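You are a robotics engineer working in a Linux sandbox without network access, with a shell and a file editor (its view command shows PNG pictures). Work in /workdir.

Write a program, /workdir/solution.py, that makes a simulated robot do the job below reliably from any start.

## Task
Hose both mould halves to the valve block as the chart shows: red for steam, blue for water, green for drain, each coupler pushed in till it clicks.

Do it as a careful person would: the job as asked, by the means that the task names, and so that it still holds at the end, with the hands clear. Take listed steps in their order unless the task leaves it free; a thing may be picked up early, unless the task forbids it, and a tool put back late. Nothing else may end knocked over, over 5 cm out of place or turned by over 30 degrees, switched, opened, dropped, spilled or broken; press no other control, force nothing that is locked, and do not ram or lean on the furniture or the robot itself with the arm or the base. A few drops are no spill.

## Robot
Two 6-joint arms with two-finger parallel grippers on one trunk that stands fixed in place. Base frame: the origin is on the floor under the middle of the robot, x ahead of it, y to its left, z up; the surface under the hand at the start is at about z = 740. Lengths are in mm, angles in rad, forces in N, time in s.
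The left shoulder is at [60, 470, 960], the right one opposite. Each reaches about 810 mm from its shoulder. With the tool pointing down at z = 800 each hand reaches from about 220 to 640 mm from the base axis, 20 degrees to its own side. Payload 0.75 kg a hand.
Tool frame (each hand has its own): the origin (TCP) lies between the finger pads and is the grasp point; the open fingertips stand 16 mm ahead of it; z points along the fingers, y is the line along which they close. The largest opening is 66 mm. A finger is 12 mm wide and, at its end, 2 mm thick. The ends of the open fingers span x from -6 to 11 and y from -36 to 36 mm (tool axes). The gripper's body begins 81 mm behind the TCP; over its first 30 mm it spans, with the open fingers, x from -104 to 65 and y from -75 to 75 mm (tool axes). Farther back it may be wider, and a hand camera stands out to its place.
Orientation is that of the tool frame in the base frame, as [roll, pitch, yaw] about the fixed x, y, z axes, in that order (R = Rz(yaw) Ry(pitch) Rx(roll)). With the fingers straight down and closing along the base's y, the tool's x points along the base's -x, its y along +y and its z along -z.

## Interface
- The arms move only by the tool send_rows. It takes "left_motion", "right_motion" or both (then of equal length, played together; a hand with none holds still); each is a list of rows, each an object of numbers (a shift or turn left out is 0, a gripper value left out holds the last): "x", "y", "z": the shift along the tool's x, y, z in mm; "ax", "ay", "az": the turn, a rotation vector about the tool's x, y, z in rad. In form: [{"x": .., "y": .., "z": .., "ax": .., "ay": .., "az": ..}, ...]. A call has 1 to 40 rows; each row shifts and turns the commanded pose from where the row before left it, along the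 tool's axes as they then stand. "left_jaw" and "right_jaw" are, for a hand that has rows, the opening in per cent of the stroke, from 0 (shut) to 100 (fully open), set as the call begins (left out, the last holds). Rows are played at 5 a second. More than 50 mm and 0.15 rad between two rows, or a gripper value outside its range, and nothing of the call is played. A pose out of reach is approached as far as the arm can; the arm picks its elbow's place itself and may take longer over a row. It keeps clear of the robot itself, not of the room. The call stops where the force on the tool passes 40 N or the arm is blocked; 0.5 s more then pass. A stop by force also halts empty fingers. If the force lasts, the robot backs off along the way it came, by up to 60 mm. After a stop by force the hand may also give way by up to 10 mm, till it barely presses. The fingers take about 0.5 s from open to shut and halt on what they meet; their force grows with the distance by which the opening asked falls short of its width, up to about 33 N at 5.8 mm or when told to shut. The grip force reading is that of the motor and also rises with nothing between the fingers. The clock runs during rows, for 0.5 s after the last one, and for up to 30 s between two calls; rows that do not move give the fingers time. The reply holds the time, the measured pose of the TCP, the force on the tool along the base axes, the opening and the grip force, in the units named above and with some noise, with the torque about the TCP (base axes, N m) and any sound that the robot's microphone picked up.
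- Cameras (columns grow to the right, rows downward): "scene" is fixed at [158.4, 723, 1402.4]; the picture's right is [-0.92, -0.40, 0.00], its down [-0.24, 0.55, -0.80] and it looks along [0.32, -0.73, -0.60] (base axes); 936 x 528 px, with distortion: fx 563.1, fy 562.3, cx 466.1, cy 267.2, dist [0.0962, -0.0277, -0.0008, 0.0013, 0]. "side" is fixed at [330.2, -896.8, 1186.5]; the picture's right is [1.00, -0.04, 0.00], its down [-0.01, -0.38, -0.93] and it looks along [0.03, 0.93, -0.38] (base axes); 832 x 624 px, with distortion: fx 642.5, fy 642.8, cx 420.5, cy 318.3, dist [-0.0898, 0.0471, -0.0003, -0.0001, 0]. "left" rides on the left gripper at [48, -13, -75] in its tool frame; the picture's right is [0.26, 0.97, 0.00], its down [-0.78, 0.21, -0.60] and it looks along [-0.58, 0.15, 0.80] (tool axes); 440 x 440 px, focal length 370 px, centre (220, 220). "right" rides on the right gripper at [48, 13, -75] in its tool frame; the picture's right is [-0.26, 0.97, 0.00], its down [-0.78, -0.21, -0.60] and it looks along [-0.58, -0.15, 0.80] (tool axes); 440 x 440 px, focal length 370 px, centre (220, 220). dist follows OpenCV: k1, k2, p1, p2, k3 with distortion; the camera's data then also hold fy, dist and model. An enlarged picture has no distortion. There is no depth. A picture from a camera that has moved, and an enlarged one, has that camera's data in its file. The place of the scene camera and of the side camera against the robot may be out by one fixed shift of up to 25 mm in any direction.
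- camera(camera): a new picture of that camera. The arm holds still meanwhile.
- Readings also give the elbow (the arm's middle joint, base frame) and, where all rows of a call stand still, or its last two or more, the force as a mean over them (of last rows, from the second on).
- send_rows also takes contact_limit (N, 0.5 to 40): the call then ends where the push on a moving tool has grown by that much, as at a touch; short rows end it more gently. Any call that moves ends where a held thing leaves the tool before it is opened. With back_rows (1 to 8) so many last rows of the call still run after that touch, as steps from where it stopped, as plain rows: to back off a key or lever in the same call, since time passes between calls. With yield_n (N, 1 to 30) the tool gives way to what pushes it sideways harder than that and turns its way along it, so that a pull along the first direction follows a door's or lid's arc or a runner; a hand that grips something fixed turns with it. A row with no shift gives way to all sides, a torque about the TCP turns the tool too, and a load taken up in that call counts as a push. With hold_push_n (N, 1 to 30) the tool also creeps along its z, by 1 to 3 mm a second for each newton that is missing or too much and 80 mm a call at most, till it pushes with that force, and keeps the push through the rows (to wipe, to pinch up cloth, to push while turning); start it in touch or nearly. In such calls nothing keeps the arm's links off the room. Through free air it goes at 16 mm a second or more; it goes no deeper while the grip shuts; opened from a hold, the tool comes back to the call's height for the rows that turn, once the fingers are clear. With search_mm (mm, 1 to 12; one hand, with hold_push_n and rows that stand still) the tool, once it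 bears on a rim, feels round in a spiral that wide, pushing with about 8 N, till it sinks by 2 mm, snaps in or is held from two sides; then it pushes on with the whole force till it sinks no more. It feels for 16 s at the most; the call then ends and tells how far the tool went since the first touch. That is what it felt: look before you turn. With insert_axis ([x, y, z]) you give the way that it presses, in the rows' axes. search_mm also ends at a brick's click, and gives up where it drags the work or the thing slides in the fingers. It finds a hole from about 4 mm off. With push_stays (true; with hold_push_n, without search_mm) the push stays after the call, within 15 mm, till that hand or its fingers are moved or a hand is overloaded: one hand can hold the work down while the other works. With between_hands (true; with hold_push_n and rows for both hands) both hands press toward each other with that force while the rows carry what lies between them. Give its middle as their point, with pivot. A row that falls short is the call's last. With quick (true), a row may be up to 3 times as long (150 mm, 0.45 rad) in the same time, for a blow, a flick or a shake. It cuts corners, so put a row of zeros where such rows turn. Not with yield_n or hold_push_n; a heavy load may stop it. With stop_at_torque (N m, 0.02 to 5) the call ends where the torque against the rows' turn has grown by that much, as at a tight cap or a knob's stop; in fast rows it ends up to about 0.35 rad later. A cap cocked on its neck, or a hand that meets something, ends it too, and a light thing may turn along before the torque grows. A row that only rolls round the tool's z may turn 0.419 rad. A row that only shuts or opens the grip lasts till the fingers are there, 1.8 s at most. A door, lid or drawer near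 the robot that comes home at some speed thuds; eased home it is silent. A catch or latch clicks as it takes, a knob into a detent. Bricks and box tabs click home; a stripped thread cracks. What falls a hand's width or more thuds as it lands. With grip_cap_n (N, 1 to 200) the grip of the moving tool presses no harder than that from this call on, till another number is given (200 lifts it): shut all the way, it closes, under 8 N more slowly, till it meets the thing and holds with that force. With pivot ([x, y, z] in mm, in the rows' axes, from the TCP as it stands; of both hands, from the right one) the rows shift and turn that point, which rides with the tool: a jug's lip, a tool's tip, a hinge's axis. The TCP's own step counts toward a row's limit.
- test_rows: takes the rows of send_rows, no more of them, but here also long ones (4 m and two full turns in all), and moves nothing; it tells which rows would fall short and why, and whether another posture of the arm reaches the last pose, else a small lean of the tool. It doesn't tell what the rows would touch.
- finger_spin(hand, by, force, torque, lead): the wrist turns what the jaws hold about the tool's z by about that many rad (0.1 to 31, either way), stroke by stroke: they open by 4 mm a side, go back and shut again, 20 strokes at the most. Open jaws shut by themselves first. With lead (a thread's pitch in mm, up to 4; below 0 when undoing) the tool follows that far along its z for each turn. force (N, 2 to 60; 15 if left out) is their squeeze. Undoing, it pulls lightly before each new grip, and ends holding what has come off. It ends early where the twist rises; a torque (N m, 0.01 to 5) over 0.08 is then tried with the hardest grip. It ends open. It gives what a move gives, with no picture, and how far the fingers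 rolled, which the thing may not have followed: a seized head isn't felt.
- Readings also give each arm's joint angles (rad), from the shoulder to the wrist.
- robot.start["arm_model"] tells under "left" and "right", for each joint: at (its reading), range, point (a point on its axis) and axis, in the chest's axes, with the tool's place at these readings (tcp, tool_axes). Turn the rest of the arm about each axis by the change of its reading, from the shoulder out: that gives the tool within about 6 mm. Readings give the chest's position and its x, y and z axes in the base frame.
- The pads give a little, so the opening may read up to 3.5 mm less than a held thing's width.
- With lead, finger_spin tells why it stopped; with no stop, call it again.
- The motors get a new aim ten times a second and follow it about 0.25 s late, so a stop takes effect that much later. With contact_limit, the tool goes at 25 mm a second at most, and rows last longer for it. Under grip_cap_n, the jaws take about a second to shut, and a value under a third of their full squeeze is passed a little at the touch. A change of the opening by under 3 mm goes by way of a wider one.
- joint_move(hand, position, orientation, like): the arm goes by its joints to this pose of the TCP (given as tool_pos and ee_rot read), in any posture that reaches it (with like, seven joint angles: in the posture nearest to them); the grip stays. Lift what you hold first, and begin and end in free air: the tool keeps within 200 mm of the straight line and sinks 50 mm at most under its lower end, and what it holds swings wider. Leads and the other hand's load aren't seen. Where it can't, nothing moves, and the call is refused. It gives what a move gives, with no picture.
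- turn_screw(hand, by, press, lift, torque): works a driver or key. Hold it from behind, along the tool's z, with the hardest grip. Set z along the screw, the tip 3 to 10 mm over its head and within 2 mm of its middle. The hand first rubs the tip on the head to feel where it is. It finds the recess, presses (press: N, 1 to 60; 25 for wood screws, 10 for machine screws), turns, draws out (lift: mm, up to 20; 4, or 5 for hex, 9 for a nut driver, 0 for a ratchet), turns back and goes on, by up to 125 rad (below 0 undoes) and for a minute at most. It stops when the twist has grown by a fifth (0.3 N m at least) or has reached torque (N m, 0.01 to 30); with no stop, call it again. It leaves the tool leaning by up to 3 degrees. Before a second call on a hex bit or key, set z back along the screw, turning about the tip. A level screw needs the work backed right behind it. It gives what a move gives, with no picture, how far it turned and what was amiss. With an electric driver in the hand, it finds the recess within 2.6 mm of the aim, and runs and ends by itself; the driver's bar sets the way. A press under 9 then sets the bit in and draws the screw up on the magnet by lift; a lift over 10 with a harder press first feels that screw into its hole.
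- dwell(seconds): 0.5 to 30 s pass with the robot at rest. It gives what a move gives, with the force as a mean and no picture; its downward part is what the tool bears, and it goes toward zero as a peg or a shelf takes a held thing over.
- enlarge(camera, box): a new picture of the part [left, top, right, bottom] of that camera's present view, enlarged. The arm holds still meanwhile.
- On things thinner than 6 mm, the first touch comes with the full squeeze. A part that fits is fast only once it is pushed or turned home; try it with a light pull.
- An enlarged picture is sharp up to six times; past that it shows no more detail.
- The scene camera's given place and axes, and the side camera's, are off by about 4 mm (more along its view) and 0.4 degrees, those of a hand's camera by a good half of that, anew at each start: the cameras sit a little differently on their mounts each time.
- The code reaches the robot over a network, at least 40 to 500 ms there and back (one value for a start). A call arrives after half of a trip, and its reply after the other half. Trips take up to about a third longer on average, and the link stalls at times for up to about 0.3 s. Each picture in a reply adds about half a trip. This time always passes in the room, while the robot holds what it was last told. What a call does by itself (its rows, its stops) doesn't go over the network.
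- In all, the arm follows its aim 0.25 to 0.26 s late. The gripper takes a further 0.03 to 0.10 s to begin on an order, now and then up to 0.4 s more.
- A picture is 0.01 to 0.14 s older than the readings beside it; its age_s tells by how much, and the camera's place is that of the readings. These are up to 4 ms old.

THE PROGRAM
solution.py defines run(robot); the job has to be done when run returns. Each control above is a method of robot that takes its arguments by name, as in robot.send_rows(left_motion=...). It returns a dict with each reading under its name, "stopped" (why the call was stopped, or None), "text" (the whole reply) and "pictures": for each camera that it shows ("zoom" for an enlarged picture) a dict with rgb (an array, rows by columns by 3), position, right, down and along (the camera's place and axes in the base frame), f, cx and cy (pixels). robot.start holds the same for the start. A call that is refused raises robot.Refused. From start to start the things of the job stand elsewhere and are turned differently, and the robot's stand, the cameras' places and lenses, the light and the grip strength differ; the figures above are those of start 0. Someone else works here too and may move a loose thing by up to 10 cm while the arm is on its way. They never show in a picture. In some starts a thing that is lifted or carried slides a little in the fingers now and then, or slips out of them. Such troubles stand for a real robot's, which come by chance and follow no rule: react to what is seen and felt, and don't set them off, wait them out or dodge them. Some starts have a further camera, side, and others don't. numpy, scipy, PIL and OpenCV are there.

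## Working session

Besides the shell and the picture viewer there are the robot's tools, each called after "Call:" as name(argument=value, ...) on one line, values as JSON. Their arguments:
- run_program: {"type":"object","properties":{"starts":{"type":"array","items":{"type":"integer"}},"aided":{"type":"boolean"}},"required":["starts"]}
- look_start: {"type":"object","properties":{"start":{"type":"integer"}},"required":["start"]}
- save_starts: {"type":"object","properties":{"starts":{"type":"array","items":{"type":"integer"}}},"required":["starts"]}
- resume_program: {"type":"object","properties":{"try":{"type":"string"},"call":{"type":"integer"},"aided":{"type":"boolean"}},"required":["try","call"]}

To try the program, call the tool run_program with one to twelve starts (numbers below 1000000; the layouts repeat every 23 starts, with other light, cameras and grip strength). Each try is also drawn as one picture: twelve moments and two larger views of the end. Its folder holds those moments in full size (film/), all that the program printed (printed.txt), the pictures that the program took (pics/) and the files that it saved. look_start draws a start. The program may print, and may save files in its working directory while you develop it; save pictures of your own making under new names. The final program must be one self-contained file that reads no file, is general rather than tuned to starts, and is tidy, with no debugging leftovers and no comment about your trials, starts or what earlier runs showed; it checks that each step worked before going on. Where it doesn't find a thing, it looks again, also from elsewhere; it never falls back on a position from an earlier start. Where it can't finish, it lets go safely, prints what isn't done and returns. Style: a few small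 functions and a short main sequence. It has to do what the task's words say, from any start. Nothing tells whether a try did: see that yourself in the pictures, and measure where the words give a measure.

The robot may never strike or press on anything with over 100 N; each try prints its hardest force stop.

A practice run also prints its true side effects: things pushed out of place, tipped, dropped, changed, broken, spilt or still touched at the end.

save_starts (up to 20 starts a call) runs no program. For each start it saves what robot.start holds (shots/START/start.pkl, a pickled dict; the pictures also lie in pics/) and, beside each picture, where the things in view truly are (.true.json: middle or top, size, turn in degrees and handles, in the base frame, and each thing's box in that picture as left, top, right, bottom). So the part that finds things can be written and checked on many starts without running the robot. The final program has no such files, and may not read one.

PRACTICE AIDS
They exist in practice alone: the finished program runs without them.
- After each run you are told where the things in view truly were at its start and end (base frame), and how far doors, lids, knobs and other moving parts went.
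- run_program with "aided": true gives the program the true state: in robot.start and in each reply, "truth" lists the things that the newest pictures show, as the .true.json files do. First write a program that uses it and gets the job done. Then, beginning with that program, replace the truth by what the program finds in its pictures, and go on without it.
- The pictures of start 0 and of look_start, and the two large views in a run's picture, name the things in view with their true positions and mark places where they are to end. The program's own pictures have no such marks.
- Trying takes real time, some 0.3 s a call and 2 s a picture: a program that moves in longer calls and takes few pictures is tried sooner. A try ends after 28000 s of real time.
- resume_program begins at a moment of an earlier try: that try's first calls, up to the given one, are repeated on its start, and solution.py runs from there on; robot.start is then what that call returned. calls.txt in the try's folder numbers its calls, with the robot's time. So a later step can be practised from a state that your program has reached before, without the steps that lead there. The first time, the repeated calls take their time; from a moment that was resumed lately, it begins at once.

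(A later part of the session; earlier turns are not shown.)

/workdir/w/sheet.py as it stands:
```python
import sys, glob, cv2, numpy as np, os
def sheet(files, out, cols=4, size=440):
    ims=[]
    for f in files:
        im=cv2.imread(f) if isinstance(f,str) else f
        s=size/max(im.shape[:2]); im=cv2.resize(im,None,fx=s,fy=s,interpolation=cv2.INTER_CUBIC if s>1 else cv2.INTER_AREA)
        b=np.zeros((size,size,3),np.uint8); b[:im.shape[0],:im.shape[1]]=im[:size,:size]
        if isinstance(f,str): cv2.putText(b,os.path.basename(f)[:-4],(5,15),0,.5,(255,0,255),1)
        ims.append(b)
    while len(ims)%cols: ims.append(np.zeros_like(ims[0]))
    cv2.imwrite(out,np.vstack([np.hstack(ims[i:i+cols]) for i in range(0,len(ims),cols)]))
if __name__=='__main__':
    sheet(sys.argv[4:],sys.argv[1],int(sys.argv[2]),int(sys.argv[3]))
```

```bash
cd /workdir; python3 w/ev.py runs/020_*; diff -r w/src_020 src | head -150
```

```text
020_start115  r6@1pp!p ok; r9@8pp!p ok; r10@15L210 r7@21pp!p ok; r10@26pp!p ok; r11@31L203 r8@37pp!p ok; r11@42pp!p ok; l5@47pNpp!p ok; l2@54pp!p ok; l1@59L224 l1@67~pp!p ok; l4@74~pp!p ok; l0@79L203 l0@89pp!p ok; l3@94~pp!p ok;
020_start117  r6@1pp!p ok; r9@7pp!p ok; r10@14L224 r10@26pp!p ok; r7@32L49 r7@37pp!p ok; r11@42L217 r11@50pp!p ok; r8@57~pp!p ok; l5@62pp!p ok; l2@68pp!p ok; l1@75L196 l4@81pp!p ok; l1@88pp!p ok; l0@95L203 l3@101pp!p ok; l0@107pp!p ok;
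020_start118  r6@1pp!p ok; r9@6pp!p ok; r7@12L196 r7@18pp!p ok; r10@24ppp!p ok; r11@30L231 r11@38ppp!p ok; r8@44pp!p ok; l5@49pp!p ok; l2@55pp!p ok; l1@60L196 l4@66ppp!p ok; l1@71pp!p ok; l0@76L189 l3@82pp!p ok; l0@88pp!p ok;
020_start121  r6@1pp!p ok; r9@8pp!p ok; r7@13L217 r10@21pp!p ok; r7@28~_ X(has slid in fi); r7@32~pp!p ok; r11@37L210 r11@45pp!p ok; r8@50pp!p ok; l5@55pp!p ok; l2@60pp!p ok; l1@65L196 l4@71pp!p ok; l1@76pp!p ok; l3@81L196 l3@88pp!p ok; l0@93ppp!p ok;
020_start122  r6@1(relay)_ l6@7~ X(fingers closed); l6@12~ X(fingers closed); l6@17L196 r9@25~pp!p ok; r6@30(relay)_ l6@34 l6@35~pp!p ok; l7@40L217R X(move was stopp); r10@44L112 X(fingers did no); r10@48 r10@49~pp!p ok; l7@54RpBRNppBRpp!FRGRp ok; l11@60(relay)L196 r8@67 r8@68pp!p ok; r11@73pp!p ok; l5@78ppp!p ok; l2@83pp!p ok; l4@90L217 l1@98pppp!p ok; l4@103pp!p ok; l3@108L196 l3@114pp!p ok; l0@119pppp!p ok; AGAIN9 r9@127pp AGAIN7 l7@131pp
020_start123  r6@1(relay)_ l6@6~pp!p ok; r9@11pp!p ok; r10@17L189 r7@23ppp!p ok; r10@29pp!p ok; r11@36L196 r8@42pp!p ok; r11@48pp!p ok; l5@53pp!p ok; l2@58pp!p ok; l1@63L196 l4@69pp!p ok; l1@74ppp!p ok; l0@79L196 l3@85pp!p ok; l0@90ppppppp!p ok;
020_start124  r6@1pp!p ok; r9@7pp!p ok; r10@13L210 r7@21pp!p ok; r10@26pp!p ok; r11@32L203 r8@38pp!p ok; r11@43pp!p ok; l5@48pp!p ok; l2@54pp!p ok; l1@59L196 l4@65pp!p ok; l1@70pp!p ok; l0@75L189 l3@81pp!p ok; l0@86pp!p ok;
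020_start125  r6@1pp!p ok; r9@6pp!p ok; r7@11L196 r7@17pp!p ok; r10@23pp!p ok; r11@28L210 r11@36pp!p ok; r8@43 X(is not where i); r8@47~FR X(move was stopp); r8@51L77 r8@56 r8@57~pp!p ok; l5@62pp!p ok; l2@68pp!p ok; l1@73L238 l1@81ppp!p ok; l4@93~pp!p ok; l0@99L196 l3@105pp!p ok; l0@110pp!p ok;
020_start127  r6@1(relay)_ l6@6pp!p ok; r9@11ppp!p ok; r10@16L217 r10@24pp!p ok; r7@29pNpp!p ok; l8@35L21(later); l5@38pp!p ok; l2@43 l2@44ppp!p ok; l1@56L196 l4@62pp!p ok; l1@67ppp!p ok; l0@72L203 l0@80ppp!p ok; l3@85~ X(fingers closed); l3@88pp!p ok; l8@95L0pp!p ok; r11@102 r11@103 X(is not where i); r11@105 r11@106~FR_FR X(move was stopp); r11@112L119 X(fingers did no); r11@115L70 X(fingers did no); r11@118 r11@119~pp!p ok; AGAIN8 l8@127pp
020_start129  r6@1~ X(something is i); r6@4L217 r9@12~pp!p ok; r6@24~_ X(port is out of); l6@29~pp!p ok; r10@34L196 r7@40pp!p ok; r10@46pp!p ok; r11@52L217 r11@60pp!p ok; r8@66~_ X(cannot be made); r8@70_ X(port is out of); r8@75L56FR X(hose is caught); r8@78L105 r8@83 r8@84~ppp!p ok; l5@89pp!p ok; l2@94ppp!p ok; l1@99L196 l4@105pp!p ok; l1@110ppp!p ok; l0@116L203 l3@123ppp!p ok; l0@128ppp!p ok; AGAIN10 r10@136pp
020_start130  r6@1pp!p ok; r9@7pp!p ok; r10@14L196 r7@20pp!p ok; r10@26ppp!p ok; r11@31L196 r8@37pp!p ok; r11@43pp!p ok; l5@48pp!p ok; l2@54pp!p ok; l1@59L196 l4@65~pp!p ok; l1@70 l1@71pp!p ok; l0@76L203 l3@82pp!p ok; l0@87ppp!p ok;
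020_start133  r6@1(relay)_ l6@6pp!p ok; r9@11 X(something is i); r9@14 X(something is i); r9@17L77 r9@22pp!p ok; l7@27L189 r10@35pp!p ok; r7@40pp!p ok; l8@47L196 r8@53pp!p ok; r11@59pp!p ok; l5@64pp!p ok; l2@69pp!p ok; l1@74L196 l4@80pp!p ok; l1@85pppp!p ok; l3@90L189 l3@96pp!p ok; l0@101ppp!p ok;
diff -r w/src_020/a_core.py src/a_core.py
91a92,96
> def mapped(T, points):
>     """Points given in a pose's own frame."""
>     return points @ T[:3, :3].T + T[:3, 3]
> 
> 
163,164c168,169
<         profile = sum(hue[:, k, None] * ndimage.map_coordinates(self.image[..., k], [lines[..., 1], lines[..., 0]], order=1)
<                       for k in range(3))
---
>         where = [lines[..., 1], lines[..., 0]]
>         profile = sum(hue[:, k, None] * ndimage.map_coordinates(self.image[..., k], where, order=1) for k in range(3))
169c174,175
<         good = (top > .008) & (peak > 0) & (peak < len(steps) - 1) & (abs(found - len(self.label) / 2) < len(self.label) / 2 - 4).all(1)
---
>         inside = ((found > 4) & (found < len(self.label) - 4)).all(1)
>         good = (top > .008) & (peak > 0) & (peak < len(steps) - 1) & inside
256c262,263
<                      + ~np.isin(seen, (PLAIN, BRASS, colour)) @ np.maximum(.4 * weight, 0) for colour in COLOUR_NAMES], -1)
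---
>                      + ~np.isin(seen, (PLAIN, BRASS, colour)) @ np.maximum(.4 * weight, 0)
>                      for colour in COLOUR_NAMES], -1)
287c294,295
<     spots = np.unique((view.on_level(pixels[near[0] & near[1] & (pixel_size < 1.6)], level)[:, :2] / 3).round(), axis=0) * 3
---
>     spots = view.on_level(pixels[near[0] & near[1] & (pixel_size < 1.6)], level)[:, :2]
>     spots = 3 * np.unique((spots / 3).round(), axis=0)
328c336
<     points = grid(np.linspace(-9, 9, 5), np.linspace(-half_width, half_width, 9), (16, 4, -8, -20)) @ T[:3, :3].T + T[:3, 3]
---
>     points = mapped(T, grid(np.linspace(-9, 9, 5), np.linspace(-half_width, half_width, 9), (16, 4, -8, -20)))
414c422,423
<         read = pose(reply[self.side + '_tool_pos'], Rotation.from_euler('xyz', reply[self.side + '_ee_rot']).as_matrix())
---
>         axes = Rotation.from_euler('xyz', reply[self.side + '_ee_rot']).as_matrix()
>         read = pose(reply[self.side + '_tool_pos'], axes)
468,469c477,478
<             raise Trouble('the move was stopped: %s' % stop)
<         if norm((self.forward(self.aim) - self.forward(self.q))[:3, 3]) > 34 and norm(self.force) < 12:
---
>             raise Trouble('a move was stopped')
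>         if norm((self.forward(self.aim) - self.forward(self.q))[:3, 3]) > 48 and norm(self.force) < 12:
diff -r w/src_020/b_bench.py src/b_bench.py
4a5,8
> def port_name(port):
>     return '%s at %s' % (COLOUR_NAMES[PORT_COLOUR[port]], GROUP_NAMES[port // 3])
> 
> 
23c27
<         self.plugged = set()
---
>         self.plugged, self.seats = set(), {}
30c34
<         return np.array([(arm.camera_pose(q) @ np.r_[seen, 1])[:3] for arm, q, _, seen in self.sightings])
---
>         return np.array([mapped(arm.camera_pose(q), seen) for arm, q, _, seen in self.sightings])
39c43
<         guesses = [np.r_[np.median(points[:, 0]), y, yaw, np.zeros(6)] for y in range(-400, 400, 10) for yaw in (-.3, -.15, 0, .15, .3)]
---
>         guesses = grid([np.median(points[:, 0])], range(-400, 400, 10), (-.3, -.15, 0, .15, .3), *[[0]] * 6)
56c60,61
<                 errors += [((model * ratio - seen[use])[:, :2] / (.15 + .001 * seen[use, 2:])).ravel(), (ratio.ravel() - 1) / .015]
---
>                 aside = (model * ratio - seen[use])[:, :2] / (.15 + .001 * seen[use, 2:])
>                 errors += [aside.ravel(), (ratio.ravel() - 1) / .015]
60c65,66
<         x = least_squares(misfit, np.r_[self.arms[0].errors, self.arms[1].errors, self.layout], x_scale=spread, max_nfev=20, xtol=1e-4).x
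---
>         x = np.r_[self.arms[0].errors, self.arms[1].errors, self.layout]
>         x = least_squares(misfit, x, x_scale=spread, max_nfev=20, xtol=1e-4).x
92c98,99
<         return into > -45 and abs(left) < 385 or into > -62 and any(abs(left - PORT_ALONG[port]) < 32 for port in self.plugged)
---
>         beside_coupler = any(abs(left - PORT_ALONG[port]) < 32 for port in self.plugged)
>         return into > -45 and abs(left) < 385 or into > -62 and beside_coupler
diff -r w/src_020/c_skills.py src/c_skills.py
9a10
>         self.name = '%s hose %s' % (COLOUR_NAMES[self.colour], 'AB'[ports[0] // 6])
28c29,30
<     reply = arms[0].robot.send_rows(**{arm.side + '_motion': (own + STILL * count)[:count] for arm, own in zip(arms, rows)})
---
>     motions = {arm.side + '_motion': (own + STILL * count)[:count] for arm, own in zip(arms, rows)}
>     reply = arms[0].robot.send_rows(**motions)
48c50,51
<     ahead = (arm.mount @ np.r_[distance * unit(np.array([0, -.22, 1])), 1])[:3]
---
>     ahead = mapped(arm.mount, distance * unit(np.array([0, -.22, 1])))
>     poses = (pose(point - axes @ ahead, axes) for axes in orientations)
50c53
<     arm.move(min((pose(point - axes @ ahead, axes) for axes in orientations), key=lambda T: strain(row, arm, T, 10)), jaw=66, after=1)
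---
>     arm.move(min(poses, key=lambda T: strain(row, arm, T, 10)), jaw=66, after=1)
154c157,158
<         found += [(part, clutter(view, part, grasp_pose(part, .35, 0), 18)) for part in parts if belongs(row, hoses, hose, part)]
---
>         found += [(part, clutter(view, part, grasp_pose(part, .35, 0), 18))
>                   for part in parts if belongs(row, hoses, hose, part)]
156c160,161
<         found = [pair for k, pair in enumerate(found) if all(norm(pair[0].at - other.at) > 17 for other, _ in found[:k])]
---
>         found = [(part, mess) for k, (part, mess) in enumerate(found)
>                  if all(norm(part.at - better.at) > 17 for better, _ in found[:k])]
166c171,172
< HAND_CORNERS = np.vstack([grid((-104, -20, 65), (-70, 0, 70), [-81]), grid((-12, 12), (-28, 28), [-30]), grid((-6, 6), (-14, 14), [14])])
---
> HAND_CORNERS = np.vstack([grid((-104, -20, 65), (-70, 0, 70), [-81]), grid((-12, 12), (-28, 28), [-30]),
>                           grid((-6, 6), (-14, 14), [14])])
181c187,188
<     axes = turn(roll * axis) @ np.column_stack([axis, *across(axis)]) @ np.array([held.axis, left, np.cross(held.axis, left)])
---
>     coupler_axes = np.array([held.axis, left, np.cross(held.axis, left)])
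>     axes = turn(roll * axis) @ np.column_stack([axis, *across(axis)]) @ coupler_axes
188,189c195
<     corners = HAND_CORNERS @ T[:3, :3].T + T[:3, 3]
<     return max(0, arm.stretch(T) - REACH + margin) + max(0, crowding + margin) + row.intrusion(corners)
---
>     return max(0, arm.stretch(T) - REACH + margin) + max(0, crowding + margin) + row.intrusion(mapped(T, HAND_CORNERS))
238c244
<     return held._replace(at=T[:3, :3] @ held.at + T[:3, 3], axis=T[:3, :3] @ held.axis)
---
>     return held._replace(at=mapped(T, held.at), axis=T[:3, :3] @ held.axis)
241c247
< def look_closely(row, arm, part, tag):
---
> def look_closely(row, arm, part):
245,246c251,252
<     log(tag, part, seen)  #D
<     keep(view, tag, [seen])  #D
---
>     log('close', part, seen)  #D
>     keep(view, 'close', [seen])  #D
259c265
<         view, seen = look_closely(row, job.arm, job.part, 'close')
---
>         view, seen = look_closely(row, job.arm, job.part)
272c278,279
<         clutter(view, part, grasp_pose(part, job.pitch, *option), 18) + .3 * abs(option[0]) + .01 * abs(option[1] - GRIP_ALONG) + whim()))
---
>         clutter(view, part, grasp_pose(part, job.pitch, *option), 18)
>         + .3 * abs(option[0]) + .01 * abs(option[1] - GRIP_ALONG) + whim()))
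291c298
<     seen = look_closely(row, arm, part, 'above')[1]
---
>     seen = look_closely(row, arm, part)[1]
318c325
<     find_held(arm, arm.look(), 'lifted')
---
>     find_held(arm, arm.look())
321c328
```

```bash
cd /workdir; d=runs/021_start157; python3 w/sheet.py w/s1.jpg 5 330 $d/k08[1-9]* $d/k09[0-9]* ; ls $d | sed -n 1,400p | grep -E 'k0(8|9)' | tr '\n' ' '; awk '/PIC 81 /,/PIC 100 /' $d/log.txt | cut -c1-190 | grep -v '^   off' | head -150
```

```text
k080_over.jpg k081_over.jpg k082_hose.jpg k083_hose.jpg k084_gripped.jpg k085_scene.jpg k086_scene.jpg k087_over.jpg k088_close.jpg k089_close.jpg k090_held.jpg k091_held.jpg k092_over.jpg k093_over.jpg k094_hose.jpg k095_gripped.jpg k096_over.jpg k097_hose.jpg k098_gripped.jpg k099_over.jpg PIC 81 over
PLAN left 3 <R [491.8 359.3 749.5] [0.93, 0.37, 0.0] q0.52> 0.35 [0, 0.15, -0.15, 0.30, -0.30] True -0.42
STATE 0 True [0.16, 0.27] [-81.12 230.77 749.5 ] False 0
l t 607.20 at [382.7 325.9 996.7] lag [ 7 -5 -8  3  3 14] F [-8.2  3.3 -2.6] w 65.50
PIC 82 hose
PIC 83 hose
HOSE GRIP left 0.05 [312.52 328.19 757.5 ] [ 0.  0. -1.] 196.00
l t 611.10 at [314.5 328.1 803.5] lag [10 -1  3 -2  5  9] F [ 1.3 -0.3  2. ] w 25.50
l t 612.20 at [313.2 327.4 782.2] lag [ 7 -5  7  9  3  2] F [2.6 0.2 3.6] w 25.50
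l t 613.60 at [312.5 327.4 758.3] lag [-4 -2  6  7  3 -7] F [ 0.7 -0.8  2.9] w 25.50
l t 615.10 at [312.6 327.6 758.1] lag [ 1 -3  7 -5  3 10] F [ 0.2 -1.3  4. ] w 7.10
hose colour 1.00 1.00
PIC 84 gripped
l t 616.90 at [312.4 328.5 780.5] lag [  2 -15  -5  -6  -1  11] F [-0.4  0.9 -5.5] w 7.10
l t 618.50 at [310.2 326.3 861.8] lag [ -4 -22 -15   3  17  -7] F [ 0.7  1.6 -4.7] w 7.10
l t 620.10 at [312.1 329.3 955.3] lag [ -5 -23 -12   3   8  -8] F [-0.2 -0.6 -5.1] w 7.10
l t 621.80 at [ 310.3  329.9 1045.1] lag [  2 -14 -15   1   1   3] F [ 0.6  1.4 -5.1] w 7.10
PIC 85 scene
l t 625.40 at [ 453.5  506.1 1032.5] lag [  5  -2 -16  -3   1  -1] F [-7.8 -1.7 -5.1] w 7.10
l t 627.00 at [421.4 506.5 954. ] lag [ 13 -17   3   0  -1   5] F [9.1 1.4 1.1] w 7.10
l t 628.60 at [356.2 499.  908.7] lag [ -7 -18   1  -1   7  -6] F [ 6.5 -0.4 -0.2] w 7.10
l t 630.30 at [310.8 505.6 846.4] lag [-1  0  2 -8  3  4] F [ 0.6 -2.   2.6] w 7.10
l t 631.90 at [297.1 503.4 770.4] lag [ -3  -6   3 -14   8  21] F [ 1.7 -0.9  2.9] w 7.10
PIC 86 scene
l t 634.50 at [295.6 505.8 887.3] lag [  3 -27 -15  -7  20  13] F [-1.7  0.8 -3.5] w 30.10
l t 637.40 at [417.3 479.9 950. ] lag [  9  -5 -12  -4   5  15] F [-7.7  0.5 -2.4] w 66.00
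PIC 87 over
PLAN left 3 <R [431.7 425.6 749.5] [0.58, -0.81, 0.0] q0.73> 0.35 [0, 0.15, -0.15, 0.30, -0.30] True -1.30
STATE 1 True [0.09, 0.05] [-141.44  296.8   749.5 ] True 1
l t 641.00 at [419.9 440.7 825.7] lag [-8 -1  5 -3 -2 -5] F [ 0.8 -0.2  3.1] w 66.00
close <R [431.7 425.6 749.5] [0.58, -0.81, 0.0] q0.73> <R [432.2 425.7 749. ] [0.58, -0.81, 0.02] q0.73>
PIC 88 close
way in 0.00 4.00 [0. 0. 0.] 0.06 0.00 0.00
l t 643.40 at [422.6 440.3 805.3] lag [-9 -4  6 -3  2 -5] F [ 1.6 -1.2  2.3] w 2.30
l t 644.40 at [425.4 435.3 788.9] lag [  2   1  -8   6  -4 -10] F [-6.4  0.4  3.5] w 2.30
l t 645.50 at [428.7 432.  778.3] lag [  4   0  -5  10  -6 -12] F [-5.6  1.   2.8] w 2.30
l t 647.00 at [429.2 431.9 778.1] lag [  3  -1  -3  11  -6 -13] F [-5.   1.7  1.5] w 26.20
close <R [432.2 425.7 749. ] [0.58, -0.81, 0.02] q0.73> <R [433.  426.  749.1] [0.58, -0.82, 0.01] q0.67>
PIC 89 close
l t 648.60 at [430.2 428.4 769.6] lag [ 5  0 -7 -2 -9  1] F [-6.1 -0.3  5.2] w 26.20
l t 650.00 at [433.9 425.2 758.7] lag [ 3  4 -8  2 -6 -3] F [-6.6  1.1  4.2] w 26.20
l t 651.50 at [434.4 425.1 758.6] lag [ 1  3 -7  2 -3 -4] F [-4.2  1.6  3.5] w 16.60
held <R [ 4.8 -0.7  8.3] [-0.94, -0.0, 0.34] q0.67>
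l t 653.40 at [423.2 438.4 783.9] lag [ -7 -26   6 -19   2  18] F [ 5.3 -0.6 -7.3] w 16.60
find held <R [ 0.2  1.1 14.2] [-0.95, -0.0, 0.3] q0.54> was <R [ 4.8 -0.   8.3] [-0.94, -0.0, 0.34] q0.67> covered 0.00 0.90
PIC 90 held
   grip -1.70 13.72
l t 657.30 at [489.8 245.3 794.3] lag [-5 -1 -3  6 -1 -9] F [ 0.9 -0.5  1.6] w 16.60
l t 658.40 at [503.5 249.5 791.7] lag [ -4  -4 -19   8   6 -11] F [-6.7  4.   1.1] w 16.60
l t 659.70 at [513.1 244.2 792.3] lag [ -5 -10 -10   2  -1  -5] F [-8.1  2.8  1.4] w 16.60
find held <R [3.6 0.4 9.8] [-0.94, -0.01, 0.34] q0.56> was <R [ 0.2  1.1 14.2] [-0.95, -0.0, 0.3] q0.54> covered 0.00 0.95
PIC 91 held
   grip 2.79 10.71
port [0.   0.42 0.14] 0.71
l t 661.30 at [525.1 245.9 791.7] lag [ -4  -9  -9 -10  -5  13] F [-8.3  3.7  1.8] w 16.60
   tip [-11.99  -0.67   1.2 ] angle [-0.18  0.15]
l t 662.30 at [529.7 245.5 791. ] lag [-7 -9 -5  0 -6 -6] F [-8.5  3.9  1. ] w 16.60
   tip [-7.38 -0.85  0.42] angle [ 0.2 -0.1]
l t 663.50 at [533.1 247.6 789.4] lag [-5 -9 -9 -4 -5 -1] F [-8.7  4.1  1.1] w 16.60
   tip [-4.05  1.18 -1.26] angle [-0.04 -0.24]
l t 664.50 at [536.5 247.4 791.2] lag [ -4 -10  -6  -6  -7   9] F [-6.   3.6  0.7] w 16.60
   tip [-0.59  1.    0.73] angle [0.02 0.2 ]
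l t 665.70 at [536.7 247.  791.3] lag [ -3  -8  -7   9  -6 -10] F [-7.4  4.4  0.5] w 16.60
   tip [-0.39  0.66  0.84] angle [0.13 0.21]
l t 667.00 at [540.3 246.1 790.1] lag [ -3  -6 -12  -1  -5   0] F [-11.    4.5   2.2] w 16.60
   tip [ 3.12 -0.46 -0.68] angle [-0.21 -0.31]
PUSH 15.00 -0.00
l t 668.10 at [544.7 246.2 789.7] lag [-36 -13 -31 -10  -5  -5] F [-14.2   2.2  -3.1] w 16.60
   tip [ 7.7  -0.58 -0.56] angle [-0.67  0.43]
   tip [ 7.7  -0.58 -0.56] angle [-0.67  0.43]
PUSH 22.00 -0.00
l t 669.70 at [551.7 246.6 790.9] lag [-41 -21 -28 -25   8   8] F [-11.3  -1.7  -7.7] w 16.60 heard: snap
   tip [14.86 -0.45  1.22] angle [-0.94  1.48]
   tip [14.86 -0.45  1.22] angle [-0.94  1.48]
PUSH 22.00 -0.00
l t 671.50 at [553.  246.2 789.9] lag [-46 -18 -33 -35 -11  11] F [-22.3   3.9  -2.1] w 16.60
l t 672.60 at [552.9 246.4 790.1] lag [-1  1 -1  7 -1 -4] F [-3.4  2.6  5.7] w 16.60
DONE 3
l t 674.60 at [539.1 244.8 889.1] lag [  3 -27 -15   3   3  -9] F [-0.9 -0.2 -4.3] w 30.60
l t 677.10 at [383.5 421.  953.2] lag [-17 -17   8  -1  -2 -20] F [ 7.7 -0.7  0.1] w 66.00
PIC 92 over
l t 679.60 at [358.2 514.9 944.6] lag [ -7 -26   8  -9   4 -10] F [7.7 0.5 1.5] w 66.00
PIC 93 over
PLAN left 0 <R [547.5 270.4 749.5] [0.21, 0.98, 0.0] q0.74> 0.15 [-0.30] True 2.85
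STATE 2 True [0.03] [-25.09 142.1  749.5 ] False 0
l t 683.20 at [ 517.2  257.9 1000.3] lag [  1   0 -16  -3   0  -5] F [-10.5   5.7  -3.7] w 66.00
PIC 94 hose
HOSE GRIP left 0.56 [476.5  220.97 758.46] [ 0.16  0.19 -0.97] 77.00
l t 688.90 at [471.9 212.6 801.4] lag [-6 -4  8  1  0  1] F [ 1.5 -1.2  2.5] w 26.00
l t 689.90 at [473.5 215.4 784.7] lag [-6 -4 15 -1 -7  1] F [-0.1 -2.   4.2] w 26.00
l t 691.40 at [479.5 216.7 767.6] lag [-9 13 18 -1 -6  7] F [-0.7 -2.4 12.1] w 26.00
l t 692.90 at [482.  215.4 767.4] lag [-9 12 19  4  7  4] F [ 3.5 -5.3  8.7] w 0.00
hose colour 0.00 0.00
PIC 95 gripped
l t 700.50 at [472.3 212.1 886.6] lag [  3 -23 -19   8   5 -12] F [-1.  -0.2 -3.7] w 30.10
FAILED [0] the fingers did not close on the hose
l t 703.40 at [475.8 265.8 947.4] lag [ -9 -27 -13   6   5 -12] F [ 0.3 -0.8 -3.9] w 66.00
PIC 96 over
PLAN left 0 <R [541.2 286.6 749.5] [0.64, 0.77, 0.0] q0.67> 0.35 [-0.30] True 1.12
STATE 0 True [0.00] [-31.46 158.25 749.5 ] False 1
l t 706.80 at [496.  196.8 990.8] lag [  4 -11  -6   5   1   6] F [-13.1   7.3  -5.1] w 66.00
PIC 97 hose
HOSE GRIP left 0.23 [460.33 255.25 757.5 ] [ 0.  0. -1.] 70.00
l t 709.70 at [461.8 257.5 805.4] lag [ -2  -6  18  -3 -12  -1] F [ 0.7 -0.8  2.7] w 26.00
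l t 710.80 at [462.9 256.  781.8] lag [ 13 -11  23   6  -9   6] F [ 3.3 -0.4  3.8] w 26.00
l t 712.30 at [466.  253.9 765.2] lag [17  4 28  5 -5 -5] F [5.5 0.3 9.1] w 26.00
l t 714.00 at [466.4 251.6 765.1] lag [12  3 28  7  3 -5] F [3.9 1.  9.7] w 0.00
hose colour 0.39 0.39
PIC 98 gripped
l t 716.90 at [460.1 248.9 886.6] lag [  3 -30 -12   0   4  -5] F [ 0.8  0.4 -4.2] w 29.90
FAILED [0] the fingers did not close on the hose
l t 718.60 at [471.  283.  950.2] lag [ -9 -33   3   0  -4 -11] F [ 3.2 -1.5 -2.9] w 66.00
PIC 99 over
PLAN left 0 <R [538.9 293.9 749.5] [0.63, 0.78, 0.0] q0.73> 0.35 [-0.30] True 1.37
STATE 0 True [0.00] [-33.77 165.51 749.5 ] False 2
l t 722.60 at [500.8 291.4 822.3] lag [ 3  0  4 -7 -4  9] F [ 1.9 -0.8  3.7] w 66.00
close <R [538.9 293.9 749.5] [0.63, 0.78, 0.0] q0.73> None
PIC 100 close
```

View /workdir/w/s1.jpg

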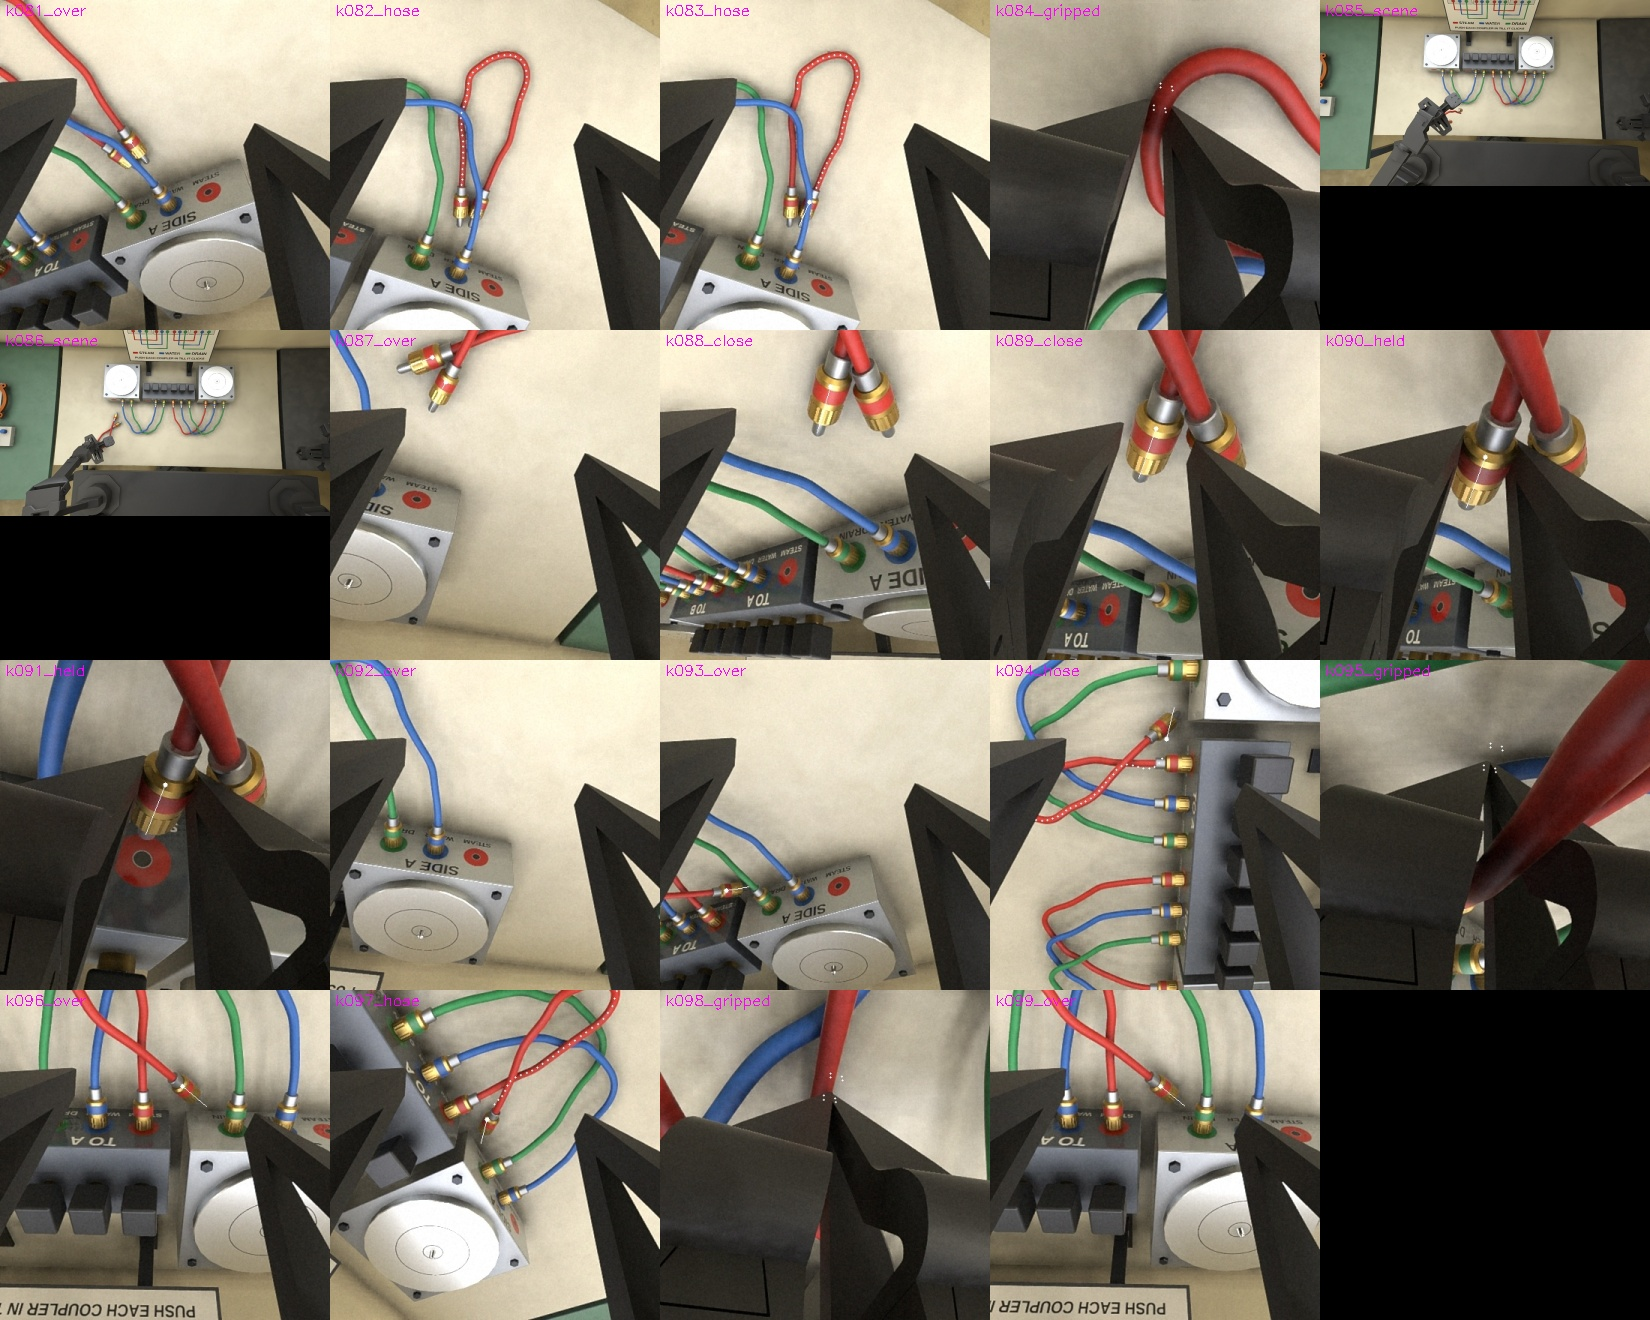

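```bash
cd /workdir; d=runs/021_start158; python3 w/sheet.py w/s1.jpg 6 290 $d/k03[1-9]* $d/k04[0-9]* $d/k05[0-4]*; d=runs/021_start159; python3 w/sheet.py w/s2.jpg 6 290 $d/k07[8-9]* $d/k08[0-9]* $d/k09[0-9]* $d/k10[01]*;  d=runs/021_start160; python3 w/sheet.py w/s3.jpg 6 290 $d/k03[0-9]* $d/k04[0-9]* $d/k05[0-3]*
```

```text
(no output)
```

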